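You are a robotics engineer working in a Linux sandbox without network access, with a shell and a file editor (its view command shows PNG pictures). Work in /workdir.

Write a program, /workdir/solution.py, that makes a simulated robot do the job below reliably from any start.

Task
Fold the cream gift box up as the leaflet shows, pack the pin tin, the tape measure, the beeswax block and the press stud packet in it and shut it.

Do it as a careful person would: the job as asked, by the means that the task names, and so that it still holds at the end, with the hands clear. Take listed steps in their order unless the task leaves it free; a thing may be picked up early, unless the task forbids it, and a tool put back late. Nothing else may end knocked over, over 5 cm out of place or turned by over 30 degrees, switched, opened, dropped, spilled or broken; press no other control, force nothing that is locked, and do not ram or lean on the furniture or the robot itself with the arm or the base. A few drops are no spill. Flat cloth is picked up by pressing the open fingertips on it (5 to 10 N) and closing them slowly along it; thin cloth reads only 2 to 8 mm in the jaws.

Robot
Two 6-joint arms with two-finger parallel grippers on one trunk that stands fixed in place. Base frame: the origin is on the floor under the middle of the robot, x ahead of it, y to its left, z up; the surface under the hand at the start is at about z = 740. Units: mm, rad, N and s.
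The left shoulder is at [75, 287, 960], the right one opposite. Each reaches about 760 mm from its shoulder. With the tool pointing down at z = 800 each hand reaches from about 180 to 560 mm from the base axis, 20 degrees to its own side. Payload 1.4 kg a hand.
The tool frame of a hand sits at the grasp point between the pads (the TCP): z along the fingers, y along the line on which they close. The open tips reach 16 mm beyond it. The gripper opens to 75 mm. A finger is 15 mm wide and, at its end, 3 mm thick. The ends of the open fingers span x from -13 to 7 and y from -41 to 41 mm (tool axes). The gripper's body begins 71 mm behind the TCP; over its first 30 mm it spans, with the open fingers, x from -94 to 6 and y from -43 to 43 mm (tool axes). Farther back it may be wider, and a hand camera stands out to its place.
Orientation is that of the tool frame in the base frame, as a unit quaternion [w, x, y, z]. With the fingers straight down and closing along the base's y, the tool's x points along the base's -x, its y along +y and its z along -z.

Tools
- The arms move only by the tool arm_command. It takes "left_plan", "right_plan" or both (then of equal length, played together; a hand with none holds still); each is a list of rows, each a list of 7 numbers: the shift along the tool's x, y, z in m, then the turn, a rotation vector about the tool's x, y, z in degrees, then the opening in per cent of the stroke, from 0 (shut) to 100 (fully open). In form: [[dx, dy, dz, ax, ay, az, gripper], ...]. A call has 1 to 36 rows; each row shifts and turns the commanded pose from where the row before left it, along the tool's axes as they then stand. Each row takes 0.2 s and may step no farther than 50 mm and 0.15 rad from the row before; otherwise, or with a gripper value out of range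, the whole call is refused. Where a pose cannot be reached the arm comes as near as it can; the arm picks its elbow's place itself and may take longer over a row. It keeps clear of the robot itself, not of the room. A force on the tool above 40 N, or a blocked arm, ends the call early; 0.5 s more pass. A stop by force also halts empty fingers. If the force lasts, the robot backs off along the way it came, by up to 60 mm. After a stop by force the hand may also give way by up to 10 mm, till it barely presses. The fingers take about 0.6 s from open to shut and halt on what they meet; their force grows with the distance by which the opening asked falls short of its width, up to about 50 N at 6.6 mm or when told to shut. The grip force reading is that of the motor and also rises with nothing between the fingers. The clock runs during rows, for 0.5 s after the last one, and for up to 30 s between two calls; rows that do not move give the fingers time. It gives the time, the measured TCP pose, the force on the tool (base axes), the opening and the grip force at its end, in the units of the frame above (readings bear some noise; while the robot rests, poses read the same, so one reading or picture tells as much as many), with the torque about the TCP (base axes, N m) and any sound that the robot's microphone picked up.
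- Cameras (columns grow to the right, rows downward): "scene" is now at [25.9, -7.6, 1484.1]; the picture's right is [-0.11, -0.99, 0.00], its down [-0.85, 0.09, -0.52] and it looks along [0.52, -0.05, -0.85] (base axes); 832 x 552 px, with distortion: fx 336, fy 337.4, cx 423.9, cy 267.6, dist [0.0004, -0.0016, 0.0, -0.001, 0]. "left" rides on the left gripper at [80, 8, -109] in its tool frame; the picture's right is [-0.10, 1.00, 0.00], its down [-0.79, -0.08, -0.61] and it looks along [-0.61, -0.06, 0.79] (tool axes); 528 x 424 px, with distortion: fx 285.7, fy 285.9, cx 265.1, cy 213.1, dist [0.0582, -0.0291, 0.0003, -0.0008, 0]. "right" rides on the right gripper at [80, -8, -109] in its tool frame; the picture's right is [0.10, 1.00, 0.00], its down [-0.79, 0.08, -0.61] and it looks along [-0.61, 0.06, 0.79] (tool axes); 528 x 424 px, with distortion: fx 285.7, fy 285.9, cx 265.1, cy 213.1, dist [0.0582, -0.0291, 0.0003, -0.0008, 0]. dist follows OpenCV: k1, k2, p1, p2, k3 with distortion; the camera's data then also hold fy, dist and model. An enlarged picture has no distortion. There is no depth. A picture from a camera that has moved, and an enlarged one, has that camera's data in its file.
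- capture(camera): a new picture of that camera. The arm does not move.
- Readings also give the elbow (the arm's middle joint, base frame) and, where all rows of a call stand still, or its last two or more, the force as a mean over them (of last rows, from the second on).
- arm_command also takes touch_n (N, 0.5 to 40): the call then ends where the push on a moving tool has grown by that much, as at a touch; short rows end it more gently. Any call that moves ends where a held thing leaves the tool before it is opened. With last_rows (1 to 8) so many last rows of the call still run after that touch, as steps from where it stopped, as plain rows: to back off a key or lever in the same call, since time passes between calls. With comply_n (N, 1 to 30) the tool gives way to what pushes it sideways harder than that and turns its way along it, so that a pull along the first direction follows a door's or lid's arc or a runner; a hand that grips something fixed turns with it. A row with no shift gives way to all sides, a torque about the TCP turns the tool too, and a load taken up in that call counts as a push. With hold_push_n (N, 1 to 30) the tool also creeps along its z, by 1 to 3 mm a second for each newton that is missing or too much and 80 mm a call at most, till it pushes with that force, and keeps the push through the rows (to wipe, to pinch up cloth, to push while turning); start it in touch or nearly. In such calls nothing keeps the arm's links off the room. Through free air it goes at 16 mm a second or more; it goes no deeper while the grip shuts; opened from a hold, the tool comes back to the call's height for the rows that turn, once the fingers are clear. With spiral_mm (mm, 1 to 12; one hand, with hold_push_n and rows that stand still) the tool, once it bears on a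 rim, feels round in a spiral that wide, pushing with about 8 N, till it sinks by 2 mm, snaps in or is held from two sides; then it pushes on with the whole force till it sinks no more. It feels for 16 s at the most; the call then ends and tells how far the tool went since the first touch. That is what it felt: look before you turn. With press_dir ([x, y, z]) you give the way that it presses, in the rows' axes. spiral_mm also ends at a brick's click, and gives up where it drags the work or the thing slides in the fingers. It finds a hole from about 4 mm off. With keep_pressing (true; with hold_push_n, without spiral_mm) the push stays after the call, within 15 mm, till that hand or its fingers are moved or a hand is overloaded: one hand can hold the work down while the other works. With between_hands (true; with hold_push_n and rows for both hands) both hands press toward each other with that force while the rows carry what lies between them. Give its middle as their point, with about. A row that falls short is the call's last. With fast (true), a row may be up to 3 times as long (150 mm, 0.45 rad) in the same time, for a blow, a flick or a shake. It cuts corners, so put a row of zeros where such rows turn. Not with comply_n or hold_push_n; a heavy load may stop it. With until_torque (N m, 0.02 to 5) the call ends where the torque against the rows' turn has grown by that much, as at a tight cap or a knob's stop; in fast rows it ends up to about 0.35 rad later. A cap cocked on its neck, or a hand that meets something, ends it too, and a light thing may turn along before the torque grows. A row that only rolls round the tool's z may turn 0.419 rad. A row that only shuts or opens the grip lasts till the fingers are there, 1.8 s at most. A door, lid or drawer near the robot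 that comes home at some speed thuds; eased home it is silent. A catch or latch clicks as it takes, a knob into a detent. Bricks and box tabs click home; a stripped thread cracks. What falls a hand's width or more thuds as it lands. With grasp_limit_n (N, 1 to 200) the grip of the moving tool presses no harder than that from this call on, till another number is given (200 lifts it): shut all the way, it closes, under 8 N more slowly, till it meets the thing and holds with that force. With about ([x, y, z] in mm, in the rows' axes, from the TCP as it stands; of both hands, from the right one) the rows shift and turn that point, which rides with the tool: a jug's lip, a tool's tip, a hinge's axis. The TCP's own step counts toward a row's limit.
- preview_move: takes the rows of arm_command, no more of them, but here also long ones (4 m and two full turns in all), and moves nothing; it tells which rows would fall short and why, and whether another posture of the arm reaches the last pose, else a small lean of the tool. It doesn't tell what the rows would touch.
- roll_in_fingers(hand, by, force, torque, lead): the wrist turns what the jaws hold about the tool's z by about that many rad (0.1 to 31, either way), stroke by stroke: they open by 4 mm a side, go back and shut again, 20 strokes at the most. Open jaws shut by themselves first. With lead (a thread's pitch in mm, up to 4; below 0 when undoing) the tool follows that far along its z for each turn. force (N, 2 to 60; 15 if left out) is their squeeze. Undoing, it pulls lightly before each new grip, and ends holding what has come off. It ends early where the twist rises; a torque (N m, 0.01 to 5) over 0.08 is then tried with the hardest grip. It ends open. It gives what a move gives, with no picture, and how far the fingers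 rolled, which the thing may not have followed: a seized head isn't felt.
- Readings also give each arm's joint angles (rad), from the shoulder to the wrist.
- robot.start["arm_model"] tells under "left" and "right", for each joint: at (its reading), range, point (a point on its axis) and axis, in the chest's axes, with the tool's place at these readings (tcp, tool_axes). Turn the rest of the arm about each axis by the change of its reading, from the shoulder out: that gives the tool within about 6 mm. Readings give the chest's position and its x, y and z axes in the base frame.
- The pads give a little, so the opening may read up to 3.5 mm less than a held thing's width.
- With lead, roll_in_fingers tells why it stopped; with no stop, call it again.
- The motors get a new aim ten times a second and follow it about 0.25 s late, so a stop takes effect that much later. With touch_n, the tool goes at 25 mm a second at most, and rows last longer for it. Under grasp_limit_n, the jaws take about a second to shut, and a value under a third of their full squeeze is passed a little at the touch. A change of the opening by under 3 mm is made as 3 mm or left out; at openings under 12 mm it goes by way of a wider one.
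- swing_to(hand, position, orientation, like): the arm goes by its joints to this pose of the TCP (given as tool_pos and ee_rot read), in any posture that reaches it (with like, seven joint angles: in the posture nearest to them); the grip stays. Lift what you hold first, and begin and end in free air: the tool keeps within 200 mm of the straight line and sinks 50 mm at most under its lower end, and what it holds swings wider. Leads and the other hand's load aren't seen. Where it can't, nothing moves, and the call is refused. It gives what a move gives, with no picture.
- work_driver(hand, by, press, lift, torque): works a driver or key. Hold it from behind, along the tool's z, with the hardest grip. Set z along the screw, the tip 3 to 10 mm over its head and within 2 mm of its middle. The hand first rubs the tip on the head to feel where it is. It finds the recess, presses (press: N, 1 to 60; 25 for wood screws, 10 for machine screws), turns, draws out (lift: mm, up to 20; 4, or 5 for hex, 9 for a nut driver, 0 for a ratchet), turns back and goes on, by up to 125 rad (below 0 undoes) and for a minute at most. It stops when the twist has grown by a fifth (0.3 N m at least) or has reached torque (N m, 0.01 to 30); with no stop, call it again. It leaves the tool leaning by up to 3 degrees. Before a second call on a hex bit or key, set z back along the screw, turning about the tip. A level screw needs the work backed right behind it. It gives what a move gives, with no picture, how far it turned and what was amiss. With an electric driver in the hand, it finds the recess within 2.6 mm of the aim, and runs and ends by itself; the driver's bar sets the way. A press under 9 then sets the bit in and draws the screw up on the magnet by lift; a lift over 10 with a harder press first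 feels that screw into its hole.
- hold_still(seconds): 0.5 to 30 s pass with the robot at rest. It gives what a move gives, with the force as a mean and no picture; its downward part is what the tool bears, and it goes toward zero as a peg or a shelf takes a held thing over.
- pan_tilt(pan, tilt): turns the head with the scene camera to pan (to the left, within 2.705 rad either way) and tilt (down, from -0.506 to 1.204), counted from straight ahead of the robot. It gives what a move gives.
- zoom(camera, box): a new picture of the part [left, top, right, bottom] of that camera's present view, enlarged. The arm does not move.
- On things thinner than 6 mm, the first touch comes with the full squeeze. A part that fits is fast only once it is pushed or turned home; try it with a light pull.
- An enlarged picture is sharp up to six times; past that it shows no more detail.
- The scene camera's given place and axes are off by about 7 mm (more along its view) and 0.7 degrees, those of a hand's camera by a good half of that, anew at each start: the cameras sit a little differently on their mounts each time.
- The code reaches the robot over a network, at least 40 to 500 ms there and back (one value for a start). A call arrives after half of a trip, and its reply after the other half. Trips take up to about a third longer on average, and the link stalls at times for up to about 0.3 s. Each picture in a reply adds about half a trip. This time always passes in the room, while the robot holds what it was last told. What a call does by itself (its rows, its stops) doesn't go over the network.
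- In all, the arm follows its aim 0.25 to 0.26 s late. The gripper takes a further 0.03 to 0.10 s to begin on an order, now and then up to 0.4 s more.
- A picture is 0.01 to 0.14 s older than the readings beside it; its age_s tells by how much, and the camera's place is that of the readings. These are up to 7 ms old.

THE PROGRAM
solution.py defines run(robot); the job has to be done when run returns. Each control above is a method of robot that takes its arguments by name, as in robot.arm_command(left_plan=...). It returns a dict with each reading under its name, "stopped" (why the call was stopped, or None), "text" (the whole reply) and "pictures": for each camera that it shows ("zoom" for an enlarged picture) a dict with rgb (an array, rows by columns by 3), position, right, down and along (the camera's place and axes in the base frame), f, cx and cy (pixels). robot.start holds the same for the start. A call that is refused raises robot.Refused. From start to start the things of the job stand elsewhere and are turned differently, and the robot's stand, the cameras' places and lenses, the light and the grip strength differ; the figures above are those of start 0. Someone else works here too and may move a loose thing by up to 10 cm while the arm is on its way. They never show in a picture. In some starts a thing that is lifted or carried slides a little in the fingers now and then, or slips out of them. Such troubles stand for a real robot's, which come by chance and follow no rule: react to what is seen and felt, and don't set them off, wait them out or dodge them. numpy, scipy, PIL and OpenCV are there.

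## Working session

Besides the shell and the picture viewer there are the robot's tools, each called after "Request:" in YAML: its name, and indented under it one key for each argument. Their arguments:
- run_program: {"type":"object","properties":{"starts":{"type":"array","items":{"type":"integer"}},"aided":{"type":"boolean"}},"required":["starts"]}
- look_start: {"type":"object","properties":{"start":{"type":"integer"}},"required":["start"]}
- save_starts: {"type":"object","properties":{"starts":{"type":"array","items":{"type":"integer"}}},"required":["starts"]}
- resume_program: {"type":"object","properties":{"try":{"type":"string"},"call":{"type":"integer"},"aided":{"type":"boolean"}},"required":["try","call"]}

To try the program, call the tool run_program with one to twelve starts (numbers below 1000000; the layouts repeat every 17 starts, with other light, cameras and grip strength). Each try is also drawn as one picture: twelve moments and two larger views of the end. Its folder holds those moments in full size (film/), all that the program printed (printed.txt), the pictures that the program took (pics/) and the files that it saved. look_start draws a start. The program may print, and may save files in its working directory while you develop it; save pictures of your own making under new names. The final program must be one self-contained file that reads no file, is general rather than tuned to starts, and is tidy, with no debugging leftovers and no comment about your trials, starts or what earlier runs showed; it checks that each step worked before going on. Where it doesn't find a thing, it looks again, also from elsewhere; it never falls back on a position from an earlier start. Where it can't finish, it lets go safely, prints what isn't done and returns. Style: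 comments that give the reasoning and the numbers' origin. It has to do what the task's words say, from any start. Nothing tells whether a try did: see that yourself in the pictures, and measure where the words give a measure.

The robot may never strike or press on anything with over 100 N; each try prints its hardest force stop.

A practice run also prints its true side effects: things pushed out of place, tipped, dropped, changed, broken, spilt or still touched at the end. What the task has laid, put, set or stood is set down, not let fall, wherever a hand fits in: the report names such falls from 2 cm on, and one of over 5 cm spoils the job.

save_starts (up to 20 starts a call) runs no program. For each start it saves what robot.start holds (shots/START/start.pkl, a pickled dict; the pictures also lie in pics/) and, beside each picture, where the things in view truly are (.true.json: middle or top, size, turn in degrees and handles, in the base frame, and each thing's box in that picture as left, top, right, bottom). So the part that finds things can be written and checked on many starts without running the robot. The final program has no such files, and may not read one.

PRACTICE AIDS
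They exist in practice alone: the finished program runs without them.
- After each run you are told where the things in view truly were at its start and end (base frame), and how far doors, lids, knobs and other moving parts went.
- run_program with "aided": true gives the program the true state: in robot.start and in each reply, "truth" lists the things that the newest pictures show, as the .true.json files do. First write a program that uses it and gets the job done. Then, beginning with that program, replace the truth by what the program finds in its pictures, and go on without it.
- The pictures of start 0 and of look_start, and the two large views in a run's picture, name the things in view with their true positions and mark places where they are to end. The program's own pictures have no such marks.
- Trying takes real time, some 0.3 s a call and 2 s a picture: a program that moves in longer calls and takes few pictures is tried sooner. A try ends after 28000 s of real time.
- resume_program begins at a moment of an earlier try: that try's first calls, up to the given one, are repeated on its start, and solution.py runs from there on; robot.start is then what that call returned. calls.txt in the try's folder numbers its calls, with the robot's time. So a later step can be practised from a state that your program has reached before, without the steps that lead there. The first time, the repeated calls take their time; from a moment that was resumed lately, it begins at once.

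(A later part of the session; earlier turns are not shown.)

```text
truly, parts that move: cream gift box right side turns from 90 (shut) to 0 (open) degrees: 0 at the start, 0 to 156.8 on the way, 89.6 at the end; cream gift box right back ear turns from 90 (shut) to 0 (open) degrees: 0 at the start, -56.9 to 154.4 on the way, 89.7 at the end; cream gift box back wall turns from 90 (shut) to 0 (open) degrees: -0 at the start, -3.6 to 90.5 on the way, 88 at the end; cream gift box right front ear turns from 90 (shut) to 0 (open) degrees: -0 at the start, -56.8 to 162.5 on the way, 89.6 at the end; cream gift box front wall turns from 90 (shut) to 0 (open) degrees: -0 at the start, -3.9 to 90.6 on the way, 89.5 at the end; cream gift box wall top turns from 90 (shut) to 0 (open) degrees: -0 at the start, -0 to 102.2 on the way, 88.1 at the end; cream gift box right lid wing turns from 90 (shut) to 0 (open) degrees: 0 at the start, -1.3 to 158.4 on the way, 88.8 at the end; cream gift box inner wall turns from 90 (shut) to 0 (open) degrees: -0 at the start, -0 to 107.6 on the way, 91.2 at the end
The box is folded, packed and shut.
calls 694 t 1605 cpu 62

start 4: the program ran to its end; ended at 1602 s after 717 calls; force stops 1, the hardest at 40 N; side effects: none; picture: runs/076_start4/film.png
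truly, at the start (base frame, mm): cream gift box middle [430.0, -228.0, 741.0], turned 151.0 degrees; pin tin middle [330.0, 142.0, 749.0], turned -143.0 degrees; cream gift box inside top [430.0, -229.0, 742.0], turned 151.0 degrees; tape measure middle [538.0, 242.0, 750.0], turned 146.0 degrees; beeswax block middle [278.0, -45.0, 749.0], turned -81.0 degrees; press stud packet middle [559.0, 126.0, 749.0], turned 48.0 degrees; cream gift box right side middle [322.0, -168.0, 741.0], turned to 0.0 degrees (shut 90.0, open 0.0); cream gift box right front ear middle [375.0, -75.0, 741.0], turned to -0.0 degrees (shut 90.0, open 0.0); cream gift box right back ear middle [271.0, -261.0, 741.0], turned to 0.0 degrees (shut 90.0, open 0.0); cream gift box front wall middle [483.0, -135.0, 741.0], turned to -0.0 degrees (shut 90.0, open 0.0); cream gift box back wall middle [378.0, -322.0, 741.0], turned to -0.0 degrees (shut 90.0, open 0.0); cream gift box wall top middle [497.0, -109.0, 741.0], turned to -0.0 degrees (shut 90.0, open 0.0); cream gift box inner wall middle [512.0, -83.0, 741.0], turned to -0.0 degrees (shut 90.0, open 0.0); cream gift box right lid wing middle [226.0, -359.0, 741.0], turned to 0.0 degrees (shut 90.0, open 0.0); cream gift box lid middle [327.0, -412.0, 741.0], turned to 0.0 degrees (shut 90.0, open 0.0); cream gift box left side middle [538.0, -289.0, 741.0], turned to 0.0 degrees (shut 90.0, open 0.0)
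truly, at the end (base frame, mm): tape measure middle [336.0, -34.0, 752.0], turned 51.0 degrees; cream gift box back wall middle [354.0, -145.0, 769.0], turned to 87.9 degrees (shut 90.0, open 0.0); cream gift box wall top middle [379.0, 11.0, 796.0], turned to 86.2 degrees (shut 90.0, open 0.0); cream gift box front wall middle [380.0, 13.0, 769.0], turned to 89.5 degrees (shut 90.0, open 0.0); cream gift box inner wall middle [379.0, 8.0, 769.0], turned to 93.1 degrees (shut 90.0, open 0.0); cream gift box lid flap middle [378.0, 4.0, 766.0], turned to 85.5 degrees (shut 90.0, open 0.0)
truly, parts that move: cream gift box right side turns from 90 (shut) to 0 (open) degrees: 0 at the start, 0 to 159.9 on the way, 90.6 at the end; cream gift box right front ear turns from 90 (shut) to 0 (open) degrees: -0 at the start, -67.8 to 161.1 on the way, 89.6 at the end; cream gift box right back ear turns from 90 (shut) to 0 (open) degrees: 0 at the start, -67.7 to 158.2 on the way, 89.6 at the end; cream gift box front wall turns from 90 (shut) to 0 (open) degrees: -0 at the start, -4.1 to 90.6 on the way, 89.5 at the end; cream gift box back wall turns from 90 (shut) to 0 (open) degrees: -0 at the start, -3.9 to 90.5 on the way, 87.9 at the end; cream gift box wall top turns from 90 (shut) to 0 (open) degrees: -0 at the start, -0 to 102.3 on the way, 86.2 at the end; cream gift box inner wall turns from 90 (shut) to 0 (open) degrees: -0 at the start, -0 to 108.6 on the way, 93.1 at the end; cream gift box right lid wing turns from 90 (shut) to 0 (open) degrees: 0 at the start, -0.3 to 160.5 on the way, 90 at the end
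Trying to roll the inner wall over and lock its tabs: stopped in row 4 (left hand): the force on the tool passed its limit at 40 N (the readings are from after the stop); the commanded pose is now the measured one
Trying to fold in the lid's far wing: the right arm would pass a joint's end at [ 338. -191.  890.]
The box is folded, packed and shut.
calls 717 t 1601 cpu 63

start 5: the program ran to its end; ended at 1408 s after 621 calls; force stops 0; side effects: none; picture: runs/076_start5/film.png
truly, at the start (base frame, mm): cream gift box middle [445.0, -65.0, 741.0], turned -149.0 degrees; pin tin middle [432.0, 326.0, 749.0], turned -66.0 degrees; cream gift box inside top [445.0, -66.0, 742.0], turned -149.0 degrees; tape measure middle [463.0, 213.0, 750.0], turned 137.0 degrees; beeswax block middle [606.0, 110.0, 749.0], turned -81.0 degrees; press stud packet middle [605.0, 329.0, 749.0], turned -118.0 degrees; cream gift box right lid wing middle [459.0, -307.0, 741.0], turned to 0.0 degrees (shut 90.0, open 0.0); cream gift box inner wall middle [358.0, 78.0, 741.0], turned to -0.0 degrees (shut 90.0, open 0.0); cream gift box wall top middle [373.0, 53.0, 741.0], turned to -0.0 degrees (shut 90.0, open 0.0); cream gift box left front ear middle [494.0, 91.0, 741.0], turned to -0.0 degrees (shut 90.0, open 0.0); cream gift box front wall middle [389.0, 27.0, 741.0], turned to -0.0 degrees (shut 90.0, open 0.0); cream gift box right back ear middle [395.0, -220.0, 741.0], turned to 0.0 degrees (shut 90.0, open 0.0); cream gift box lid flap middle [606.0, -329.0, 741.0], turned to -0.0 degrees (shut 90.0, open 0.0); cream gift box lid middle [554.0, -245.0, 741.0], turned to 0.0 degrees (shut 90.0, open 0.0); cream gift box right front ear middle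 [284.0, -38.0, 741.0], turned to -0.0 degrees (shut 90.0, open 0.0); cream gift box back wall middle [500.0, -156.0, 741.0], turned to -0.0 degrees (shut 90.0, open 0.0)
truly, at the end (base frame, mm): cream gift box middle [363.0, -78.0, 741.0], turned 169.0 degrees; tape measure middle [334.0, -42.0, 752.0], turned 49.0 degrees; cream gift box back wall middle [348.0, -157.0, 769.0], turned to 88.0 degrees (shut 90.0, open 0.0); cream gift box wall top middle [379.0, -2.0, 796.0], turned to 86.5 degrees (shut 90.0, open 0.0); cream gift box front wall middle [379.0, 0.0, 769.0], turned to 89.5 degrees (shut 90.0, open 0.0); cream gift box inner wall middle [378.0, -5.0, 769.0], turned to 92.7 degrees (shut 90.0, open 0.0); cream gift box lid flap middle [377.0, -8.0, 766.0], turned to 85.6 degrees (shut 90.0, open 0.0); cream gift box lid middle [362.0, -84.0, 793.0], turned to 94.3 degrees (shut 90.0, open 0.0)
truly, parts that move: cream gift box right lid wing turns from 90 (shut) to 0 (open) degrees: 0 at the start, -1 to 156 on the way, 89.6 at the end; cream gift box inner wall turns from 90 (shut) to 0 (open) degrees: -0 at the start, -0 to 108.9 on the way, 92.7 at the end; cream gift box wall top turns from 90 (shut) to 0 (open) degrees: -0 at the start, -0 to 102.9 on the way, 86.5 at the end; cream gift box left front ear turns from 90 (shut) to 0 (open) degrees: -0 at the start, -26.1 to 163.8 on the way, 89.6 at the end; cream gift box front wall turns from 90 (shut) to 0 (open) degrees: -0 at the start, -5 to 90.7 on the way, 89.5 at the end; cream gift box right back ear turns from 90 (shut) to 0 (open) degrees: 0 at the start, -53.1 to 159.2 on the way, 90 at the end; cream gift box lid flap turns from 90 (shut) to 0 (open) degrees: -0 at the start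, -22.3 to 112.6 on the way, 85.6 at the end; cream gift box lid turns from 90 (shut) to 0 (open) degrees: 0 at the start, -1 to 94.3 on the way, 94.3 at the end
The box is folded, packed and shut.
calls 621 t 1407 cpu 58

start 6: the program ran to its end; ended at 1639 s after 675 calls; force stops 1, the hardest at 40 N; side effects: none; picture: runs/076_start6/film.png
truly, at the start (base frame, mm): cream gift box middle [395.0, -215.0, 741.0], turned 170.0 degrees; pin tin middle [324.0, 118.0, 749.0], turned -179.0 degrees; cream gift box inside top [395.0, -217.0, 742.0], turned 170.0 degrees; tape measure middle [354.0, 267.0, 750.0], turned -70.0 degrees; beeswax block middle [441.0, 165.0, 749.0], turned 21.0 degrees; press stud packet middle [475.0, 287.0, 749.0], turned -163.0 degrees; cream gift box right front ear middle [292.0, -89.0, 741.0], turned to -0.0 degrees (shut 90.0, open 0.0); cream gift box front wall middle [413.0, -110.0, 741.0], turned to -0.0 degrees (shut 90.0, open 0.0); cream gift box wall top middle [418.0, -80.0, 741.0], turned to -0.0 degrees (shut 90.0, open 0.0); cream gift box right side middle [273.0, -194.0, 741.0], turned to 0.0 degrees (shut 90.0, open 0.0); cream gift box inner wall middle [423.0, -51.0, 741.0], turned to -0.0 degrees (shut 90.0, open 0.0); cream gift box right back ear middle [255.0, -299.0, 741.0], turned to 0.0 degrees (shut 90.0, open 0.0); cream gift box left front ear middle [535.0, -132.0, 741.0], turned to -0.0 degrees (shut 90.0, open 0.0); cream gift box back wall middle [377.0, -321.0, 741.0], turned to -0.0 degrees (shut 90.0, open 0.0); cream gift box left side middle [517.0, -237.0, 741.0], turned to 0.0 degrees (shut 90.0, open 0.0); cream gift box left back ear middle [498.0, -341.0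, 741.0], turned to 0.0 degrees (shut 90.0, open 0.0)
truly, at the end (base frame, mm): cream gift box middle [369.0, -75.0, 741.0], turned 171.0 degrees; tape measure middle [336.0, -40.0, 752.0], turned -170.0 degrees; cream gift box back wall middle [356.0, -154.0, 769.0], turned to 87.9 degrees (shut 90.0, open 0.0); cream gift box wall top middle [382.0, 2.0, 796.0], turned to 87.7 degrees (shut 90.0, open 0.0); cream gift box front wall middle [382.0, 4.0, 769.0], turned to 89.5 degrees (shut 90.0, open 0.0); cream gift box inner wall middle [381.0, -1.0, 769.0], turned to 91.5 degrees (shut 90.0, open 0.0); cream gift box lid flap middle [380.0, -4.0, 766.0], turned to 85.5 degrees (shut 90.0, open 0.0); cream gift box lid middle [368.0, -80.0, 793.0], turned to 94.4 degrees (shut 90.0, open 0.0)
truly, parts that move: cream gift box right front ear turns from 90 (shut) to 0 (open) degrees: -0 at the start, -58.8 to 161.5 on the way, 89.6 at the end; cream gift box front wall turns from 90 (shut) to 0 (open) degrees: -0 at the start, -3.7 to 90.6 on the way, 89.5 at the end; cream gift box wall top turns from 90 (shut) to 0 (open) degrees: -0 at the start, -0 to 101.9 on the way, 87.7 at the end; cream gift box right side turns from 90 (shut) to 0 (open) degrees: 0 at the start, 0 to 157.3 on the way, 90.6 at the end; cream gift box inner wall turns from 90 (shut) to 0 (open) degrees: -0 at the start, -0 to 106.9 on the way, 91.5 at the end; cream gift box right back ear turns from 90 (shut) to 0 (open) degrees: 0 at the start, -58.7 to 164.5 on the way, 89.9 at the end; cream gift box left front ear turns from 90 (shut) to 0 (open) degrees: -0 at the start, -31.1 to 162.1 on the way, 89.6 at the end; cream gift box back wall turns from 90 (shut) to 0 (open) degrees: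 -0 at the start, -3.3 to 90.6 on the way, 87.9 at the end
Trying to fold up the near side wall: stopped in row 3 (left hand): the force on the tool passed its limit at 40 N (the readings are from after the stop); the commanded pose is now the measured one
The box is folded, packed and shut.
calls 675 t 1638 cpu 60

start 7: the program ran to its end; ended at 590 s after 327 calls; force stops 0; side effects: none; picture: runs/076_start7/film.png
truly, at the start (base frame, mm): cream gift box middle [467.0, -157.0, 741.0], turned -171.0 degrees; pin tin middle [629.0, 119.0, 749.0], turned 33.0 degrees; cream gift box inside top [467.0, -158.0, 742.0], turned -171.0 degrees; tape measure middle [406.0, 159.0, 750.0], turned 128.0 degrees; beeswax block middle [521.0, 103.0, 749.0], turned 46.0 degrees; press stud packet middle [519.0, 200.0, 749.0], turned 127.0 degrees; cream gift box right front ear middle [329.0, -71.0, 741.0], turned to -0.0 degrees (shut 90.0, open 0.0); cream gift box right side middle [345.0, -176.0, 741.0], turned to 0.0 degrees (shut 90.0, open 0.0); cream gift box front wall middle [450.0, -51.0, 741.0], turned to -0.0 degrees (shut 90.0, open 0.0); cream gift box wall top middle [446.0, -21.0, 741.0], turned to -0.0 degrees (shut 90.0, open 0.0); cream gift box inner wall middle [441.0, 8.0, 741.0], turned to -0.0 degrees (shut 90.0, open 0.0); cream gift box right back ear middle [362.0, -281.0, 741.0], turned to 0.0 degrees (shut 90.0, open 0.0); cream gift box back wall middle [484.0, -263.0, 741.0], turned to -0.0 degrees (shut 90.0, open 0.0); cream gift box left front ear middle [572.0, -32.0, 741.0], turned to -0.0 degrees (shut 90.0, open 0.0); cream gift box left side middle [589.0, -138.0, 741.0], turned to 0.0 degrees (shut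 90.0, open 0.0); cream gift box right lid wing middle [388.0, -387.0, 741.0], turned to 0.0 degrees (shut 90.0, open 0.0)
truly, at the end (base frame, mm): cream gift box middle [374.0, -114.0, 741.0], turned -168.0 degrees; pin tin middle [544.0, 300.0, 749.0], turned 50.0 degrees; cream gift box inside top [374.0, -115.0, 742.0], turned -168.0 degrees; tape measure middle [406.0, 175.0, 750.0], turned 125.0 degrees; beeswax block middle [456.0, 259.0, 749.0], turned 85.0 degrees; press stud packet middle [519.0, 200.0, 749.0], turned 127.0 degrees; cream gift box right lid wing middle [305.0, -347.0, 741.0], turned to 0.0 degrees (shut 90.0, open 0.0); cream gift box lid flap middle [436.0, -417.0, 741.0], turned to 0.0 degrees (shut 90.0, open 0.0); cream gift box lid middle [416.0, -320.0, 741.0], turned to 0.0 degrees (shut 90.0, open 0.0); cream gift box right back ear middle [289.0, -236.0, 770.0], turned to -30.7 degrees (shut 90.0, open 0.0); cream gift box back wall middle [395.0, -219.0, 741.0], turned to -0.0 degrees (shut 90.0, open 0.0); cream gift box left lid wing middle [529.0, -301.0, 741.0], turned to 0.0 degrees (shut 90.0, open 0.0); cream gift box inner wall middle [340.0, 50.0, 741.0], turned to -0.0 degrees (shut 90.0, open 0.0); cream gift box right side middle [283.0, -132.0, 768.0], turned to 96.2 degrees (shut 90.0, open 0.0); cream gift box wall top middle [346.0, 21.0, 741.0], turned to 0.0 degrees (shut 90.0, open 0.0); cream gift box left back ear middle [516.0, -193.0, 741.0], turned to 0.0 degrees (shut 90.0, open 0.0)
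truly, parts that move: cream gift box right front ear turns from 90 (shut) to 0 (open) degrees: -0 at the start, -70.4 to -0 on the way, -39.5 at the end; cream gift box right side turns from 90 (shut) to 0 (open) degrees: 0 at the start, -3.5 to 160.7 on the way, 96.2 at the end; cream gift box front wall turns from 90 (shut) to 0 (open) degrees: -0 at the start, -0 to 0.7 on the way, 0.2 at the end; cream gift box wall top turns from 90 (shut) to 0 (open) degrees: -0 at the start, -0 to 0.1 on the way, 0 at the end; cream gift box inner wall turns from 90 (shut) to 0 (open) degrees: -0 at the start, -0 to -0 on the way, -0 at the end; cream gift box right back ear turns from 90 (shut) to 0 (open) degrees: 0 at the start, -70.3 to 48.4 on the way, -30.7 at the end; cream gift box back wall turns from 90 (shut) to 0 (open) degrees: -0 at the start, -1.9 to 0.1 on the way, -0 at the end; cream gift box left front ear turns from 90 (shut) to 0 (open) degrees: -0 at the start, -0 to 1 on the way, 0.9 at the end
Trying to fold up the near side wall: the fingertip does not catch the blank's edge
Trying to fold up the near side wall: the fingertip does not catch the blank's edge
Trying to fold up the near side wall: the fingertip does not catch the blank's edge
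Not done: fold up the near side wall; fold up the far side wall; fold in the near back ear; fold in the far back ear; fold in the near front ear; fold in the far front ear; fold up the front wall; roll the inner wall over and lock its tabs; fold up the back wall with the lid; fold in the lid's near wing; fold in the lid's far wing; fold in the lid's flap; let go of the tray; pack the four things; shut the lid
calls 327 t 590 cpu 27

start 8: the program ran to its end; ended at 1328 s after 667 calls; force stops 0; side effects: none; picture: runs/076_start8/film.png
truly, at the start (base frame, mm): cream gift box middle [407.0, -252.0, 741.0], turned 166.0 degrees; pin tin middle [579.0, -42.0, 749.0], turned -148.0 degrees; cream gift box inside top [406.0, -253.0, 742.0], turned 166.0 degrees; tape measure middle [575.0, 141.0, 750.0], turned 59.0 degrees; beeswax block middle [300.0, 233.0, 749.0], turned -117.0 degrees; press stud packet middle [430.0, 175.0, 749.0], turned -170.0 degrees; cream gift box right side middle [287.0, -221.0, 741.0], turned to 0.0 degrees (shut 90.0, open 0.0); cream gift box right front ear middle [314.0, -118.0, 741.0], turned to -0.0 degrees (shut 90.0, open 0.0); cream gift box front wall middle [433.0, -148.0, 741.0], turned to -0.0 degrees (shut 90.0, open 0.0); cream gift box right back ear middle [261.0, -325.0, 741.0], turned to 0.0 degrees (shut 90.0, open 0.0); cream gift box wall top middle [441.0, -119.0, 741.0], turned to -0.0 degrees (shut 90.0, open 0.0); cream gift box back wall middle [380.0, -356.0, 741.0], turned to -0.0 degrees (shut 90.0, open 0.0); cream gift box inner wall middle [448.0, -91.0, 741.0], turned to -0.0 degrees (shut 90.0, open 0.0); cream gift box left side middle [526.0, -283.0, 741.0], turned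 to 0.0 degrees (shut 90.0, open 0.0); cream gift box left front ear middle [553.0, -179.0, 741.0], turned to -0.0 degrees (shut 90.0, open 0.0); cream gift box right lid wing middle [243.0, -431.0, 741.0], turned to 0.0 degrees (shut 90.0, open 0.0)
truly, at the end (base frame, mm): cream gift box middle [372.0, -73.0, 741.0], turned 170.0 degrees; pin tin middle [417.0, -50.0, 751.0], turned 149.0 degrees; cream gift box inside top [371.0, -74.0, 742.0], turned 170.0 degrees; tape measure middle [340.0, -43.0, 752.0], turned -25.0 degrees; beeswax block middle [331.0, -100.0, 751.0], turned 80.0 degrees; press stud packet middle [409.0, -113.0, 751.0], turned 81.0 degrees; cream gift box back wall middle [358.0, -153.0, 769.0], turned to 87.9 degrees (shut 90.0, open 0.0); cream gift box left back ear middle [425.0, -161.0, 768.0], turned to 89.7 degrees (shut 90.0, open 0.0); cream gift box wall top middle [384.0, 3.0, 796.0], turned to 88.0 degrees (shut 90.0, open 0.0); cream gift box front wall middle [385.0, 6.0, 769.0], turned to 89.5 degrees (shut 90.0, open 0.0); cream gift box inner wall middle [384.0, 0.0, 769.0], turned to 91.3 degrees (shut 90.0, open 0.0); cream gift box lid flap middle [383.0, -3.0, 766.0], turned to 85.5 degrees (shut 90.0, open 0.0); cream gift box lid middle [371.0, -79.0, 793.0], turned to 94.4 degrees (shut 90.0, open 0.0)
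truly, parts that move: cream gift box right side turns from 90 (shut) to 0 (open) degrees: 0 at the start, 0 to 159.9 on the way, 90.8 at the end; cream gift box right front ear turns from 90 (shut) to 0 (open) degrees: -0 at the start, -67.9 to 161.9 on the way, 89.6 at the end; cream gift box front wall turns from 90 (shut) to 0 (open) degrees: -0 at the start, -6.3 to 90.6 on the way, 89.5 at the end; cream gift box right back ear turns from 90 (shut) to 0 (open) degrees: 0 at the start, -67.8 to 161.1 on the way, 89.7 at the end; cream gift box wall top turns from 90 (shut) to 0 (open) degrees: -0 at the start, -0 to 102.9 on the way, 88 at the end; cream gift box back wall turns from 90 (shut) to 0 (open) degrees: -0 at the start, -3.6 to 90.5 on the way, 87.9 at the end; cream gift box inner wall turns from 90 (shut) to 0 (open) degrees: -0 at the start, -0 to 105.6 on the way, 91.3 at the end; cream gift box left side turns from 90 (shut) to 0 (open) degrees: 0 at the start, 0 to 149.6 on the way, 89.6 at the end
The box is folded, packed and shut.
calls 667 t 1327 cpu 61

start 10: the program ran to its end; ended at 1508 s after 673 calls; force stops 0; side effects: none; picture: runs/076_start10/film.png
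truly, at the start (base frame, mm): cream gift box middle [388.0, -258.0, 741.0], turned -147.0 degrees; pin tin middle [347.0, 172.0, 749.0], turned -99.0 degrees; cream gift box inside top [389.0, -259.0, 742.0], turned -147.0 degrees; tape measure middle [507.0, -4.0, 750.0], turned 0.0 degrees; beeswax block middle [315.0, 39.0, 749.0], turned 129.0 degrees; press stud packet middle [492.0, 139.0, 749.0], turned 110.0 degrees; cream gift box wall top middle [314.0, -142.0, 741.0], turned to -0.0 degrees (shut 90.0, open 0.0); cream gift box front wall middle [330.0, -168.0, 741.0], turned to -0.0 degrees (shut 90.0, open 0.0); cream gift box inner wall middle [298.0, -118.0, 741.0], turned to -0.0 degrees (shut 90.0, open 0.0); cream gift box right front ear middle [227.0, -235.0, 741.0], turned to -0.0 degrees (shut 90.0, open 0.0); cream gift box right side middle [284.0, -325.0, 741.0], turned to 0.0 degrees (shut 90.0, open 0.0); cream gift box left front ear middle [434.0, -101.0, 741.0], turned to -0.0 degrees (shut 90.0, open 0.0); cream gift box left side middle [492.0, -191.0, 741.0], turned to 0.0 degrees (shut 90.0, open 0.0); cream gift box back wall middle [446.0, -348.0, 741.0], turned to -0.0 degrees (shut 90.0, open 0.0); cream gift box right back ear middle [342.0, -414.0, 741.0], turned to 0.0 degrees (shut 90.0, open 0.0); cream gift box left back ear middle [549.0, -281.0, 741.0], turned to 0.0 degrees (shut 90.0, open 0.0)
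truly, at the end (base frame, mm): tape measure middle [336.0, -27.0, 752.0], turned -63.0 degrees; cream gift box back wall middle [359.0, -140.0, 769.0], turned to 87.9 degrees (shut 90.0, open 0.0); cream gift box wall top middle [380.0, 17.0, 796.0], turned to 87.8 degrees (shut 90.0, open 0.0); cream gift box front wall middle [380.0, 19.0, 769.0], turned to 89.5 degrees (shut 90.0, open 0.0); cream gift box inner wall middle [379.0, 14.0, 769.0], turned to 91.4 degrees (shut 90.0, open 0.0); cream gift box lid flap middle [379.0, 10.0, 766.0], turned to 85.5 degrees (shut 90.0, open 0.0); cream gift box lid middle [369.0, -66.0, 793.0], turned to 94.4 degrees (shut 90.0, open 0.0)
truly, parts that move: cream gift box wall top turns from 90 (shut) to 0 (open) degrees: -0 at the start, -0 to 102.7 on the way, 87.8 at the end; cream gift box front wall turns from 90 (shut) to 0 (open) degrees: -0 at the start, -3.7 to 90.6 on the way, 89.5 at the end; cream gift box inner wall turns from 90 (shut) to 0 (open) degrees: -0 at the start, -0 to 107.1 on the way, 91.4 at the end; cream gift box right front ear turns from 90 (shut) to 0 (open) degrees: -0 at the start, -63.5 to 162.6 on the way, 89.6 at the end; cream gift box right side turns from 90 (shut) to 0 (open) degrees: 0 at the start, 0 to 158.7 on the way, 91.3 at the end; cream gift box left front ear turns from 90 (shut) to 0 (open) degrees: -0 at the start, -27.8 to 160.9 on the way, 89.6 at the end; cream gift box left side turns from 90 (shut) to 0 (open) degrees: 0 at the start, 0 to 149.3 on the way, 90 at the end; cream gift box back wall turns from 90 (shut) to 0 (open) degrees: -0 at the start, -3.3 to 90.5 on the way, 87.9 at the end
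The box is folded, packed and shut.
calls 673 t 1508 cpu 58

start 13: the program ran to its end; ended at 974 s after 509 calls; force stops 0; side effects: none; picture: runs/076_start13/film.png
truly, at the start (base frame, mm): cream gift box middle [393.0, -185.0, 741.0], turned 171.0 degrees; pin tin middle [352.0, 210.0, 749.0], turned 10.0 degrees; cream gift box inside top [393.0, -187.0, 742.0], turned 171.0 degrees; tape measure middle [271.0, 197.0, 750.0], turned -109.0 degrees; beeswax block middle [340.0, 76.0, 749.0], turned 177.0 degrees; press stud packet middle [488.0, 65.0, 749.0], turned 63.0 degrees; cream gift box right front ear middle [288.0, -61.0, 741.0], turned to -0.0 degrees (shut 90.0, open 0.0); cream gift box right side middle [271.0, -166.0, 741.0], turned to 0.0 degrees (shut 90.0, open 0.0); cream gift box inner wall middle [419.0, -21.0, 741.0], turned to -0.0 degrees (shut 90.0, open 0.0); cream gift box wall top middle [415.0, -50.0, 741.0], turned to -0.0 degrees (shut 90.0, open 0.0); cream gift box front wall middle [410.0, -80.0, 741.0], turned to -0.0 degrees (shut 90.0, open 0.0); cream gift box right back ear middle [255.0, -272.0, 741.0], turned to 0.0 degrees (shut 90.0, open 0.0); cream gift box back wall middle [377.0, -291.0, 741.0], turned to -0.0 degrees (shut 90.0, open 0.0); cream gift box left front ear middle [532.0, -99.0, 741.0], turned to -0.0 degrees (shut 90.0, open 0.0); cream gift box left side middle [516.0, -205.0, 741.0], turned to 0.0 degrees (shut 90.0, open 0.0); cream gift box right lid wing middle [248.0, -380.0, 741.0], turned to 0.0 degrees (shut 90.0, open 0.0)
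truly, at the end (base frame, mm): cream gift box middle [379.0, -109.0, 741.0], turned -169.0 degrees; pin tin middle [352.0, 210.0, 749.0], turned 10.0 degrees; cream gift box inside top [380.0, -110.0, 742.0], turned -169.0 degrees; tape measure middle [271.0, 197.0, 750.0], turned -109.0 degrees; beeswax block middle [454.0, 189.0, 749.0], turned 166.0 degrees; press stud packet middle [538.0, 232.0, 749.0], turned 82.0 degrees; cream gift box right lid wing middle [308.0, -342.0, 741.0], turned to 0.0 degrees (shut 90.0, open 0.0); cream gift box lid flap middle [439.0, -414.0, 741.0], turned to 0.0 degrees (shut 90.0, open 0.0); cream gift box lid middle [420.0, -316.0, 741.0], turned to -0.0 degrees (shut 90.0, open 0.0); cream gift box right back ear middle [329.0, -198.0, 768.0], turned to 89.7 degrees (shut 90.0, open 0.0); cream gift box back wall middle [400.0, -214.0, 741.0], turned to 0.0 degrees (shut 90.0, open 0.0); cream gift box left lid wing middle [532.0, -298.0, 741.0], turned to 0.0 degrees (shut 90.0, open 0.0); cream gift box left back ear middle [459.0, -171.0, 768.0], turned to 92.4 degrees (shut 90.0, open 0.0); cream gift box right side middle [286.0, -127.0, 769.0], turned to 91.4 degrees (shut 90.0, open 0.0); cream gift box inner wall middle [360.0, -9.0, 814.0], turned to 1.5 degrees (shut 90.0, open 0.0); cream gift box wall top middle [358.0, 2.0, 786.0], turned to 58.4 degrees (shut 90.0, open 0.0)
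truly, parts that move: cream gift box right front ear turns from 90 (shut) to 0 (open) degrees: -0 at the start, -50.4 to 163.8 on the way, 97.1 at the end; cream gift box right side turns from 90 (shut) to 0 (open) degrees: 0 at the start, 0 to 155.1 on the way, 91.4 at the end; cream gift box inner wall turns from 90 (shut) to 0 (open) degrees: -0 at the start, -0 to 13.8 on the way, 1.5 at the end; cream gift box wall top turns from 90 (shut) to 0 (open) degrees: -0 at the start, -0 to 99.5 on the way, 58.4 at the end; cream gift box front wall turns from 90 (shut) to 0 (open) degrees: -0 at the start, -4.6 to 90.7 on the way, 51.6 at the end; cream gift box right back ear turns from 90 (shut) to 0 (open) degrees: 0 at the start, -50.6 to 158.8 on the way, 89.7 at the end; cream gift box back wall turns from 90 (shut) to 0 (open) degrees: -0 at the start, -2.5 to 1.2 on the way, 0 at the end; cream gift box left front ear turns from 90 (shut) to 0 (open) degrees: -0 at the start, -29.9 to 162.4 on the way, 93.1 at the end
Trying to roll the inner wall over and lock its tabs: the inner wall does not roll over
Trying to roll the inner wall over and lock its tabs: the inner wall does not roll over
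Trying to roll the inner wall over and lock its tabs: the inner wall does not roll over
Not done: roll the inner wall over and lock its tabs; fold up the back wall with the lid; fold in the lid's near wing; fold in the lid's far wing; fold in the lid's flap; let go of the tray; pack the four things; shut the lid
calls 509 t 974 cpu 39
```

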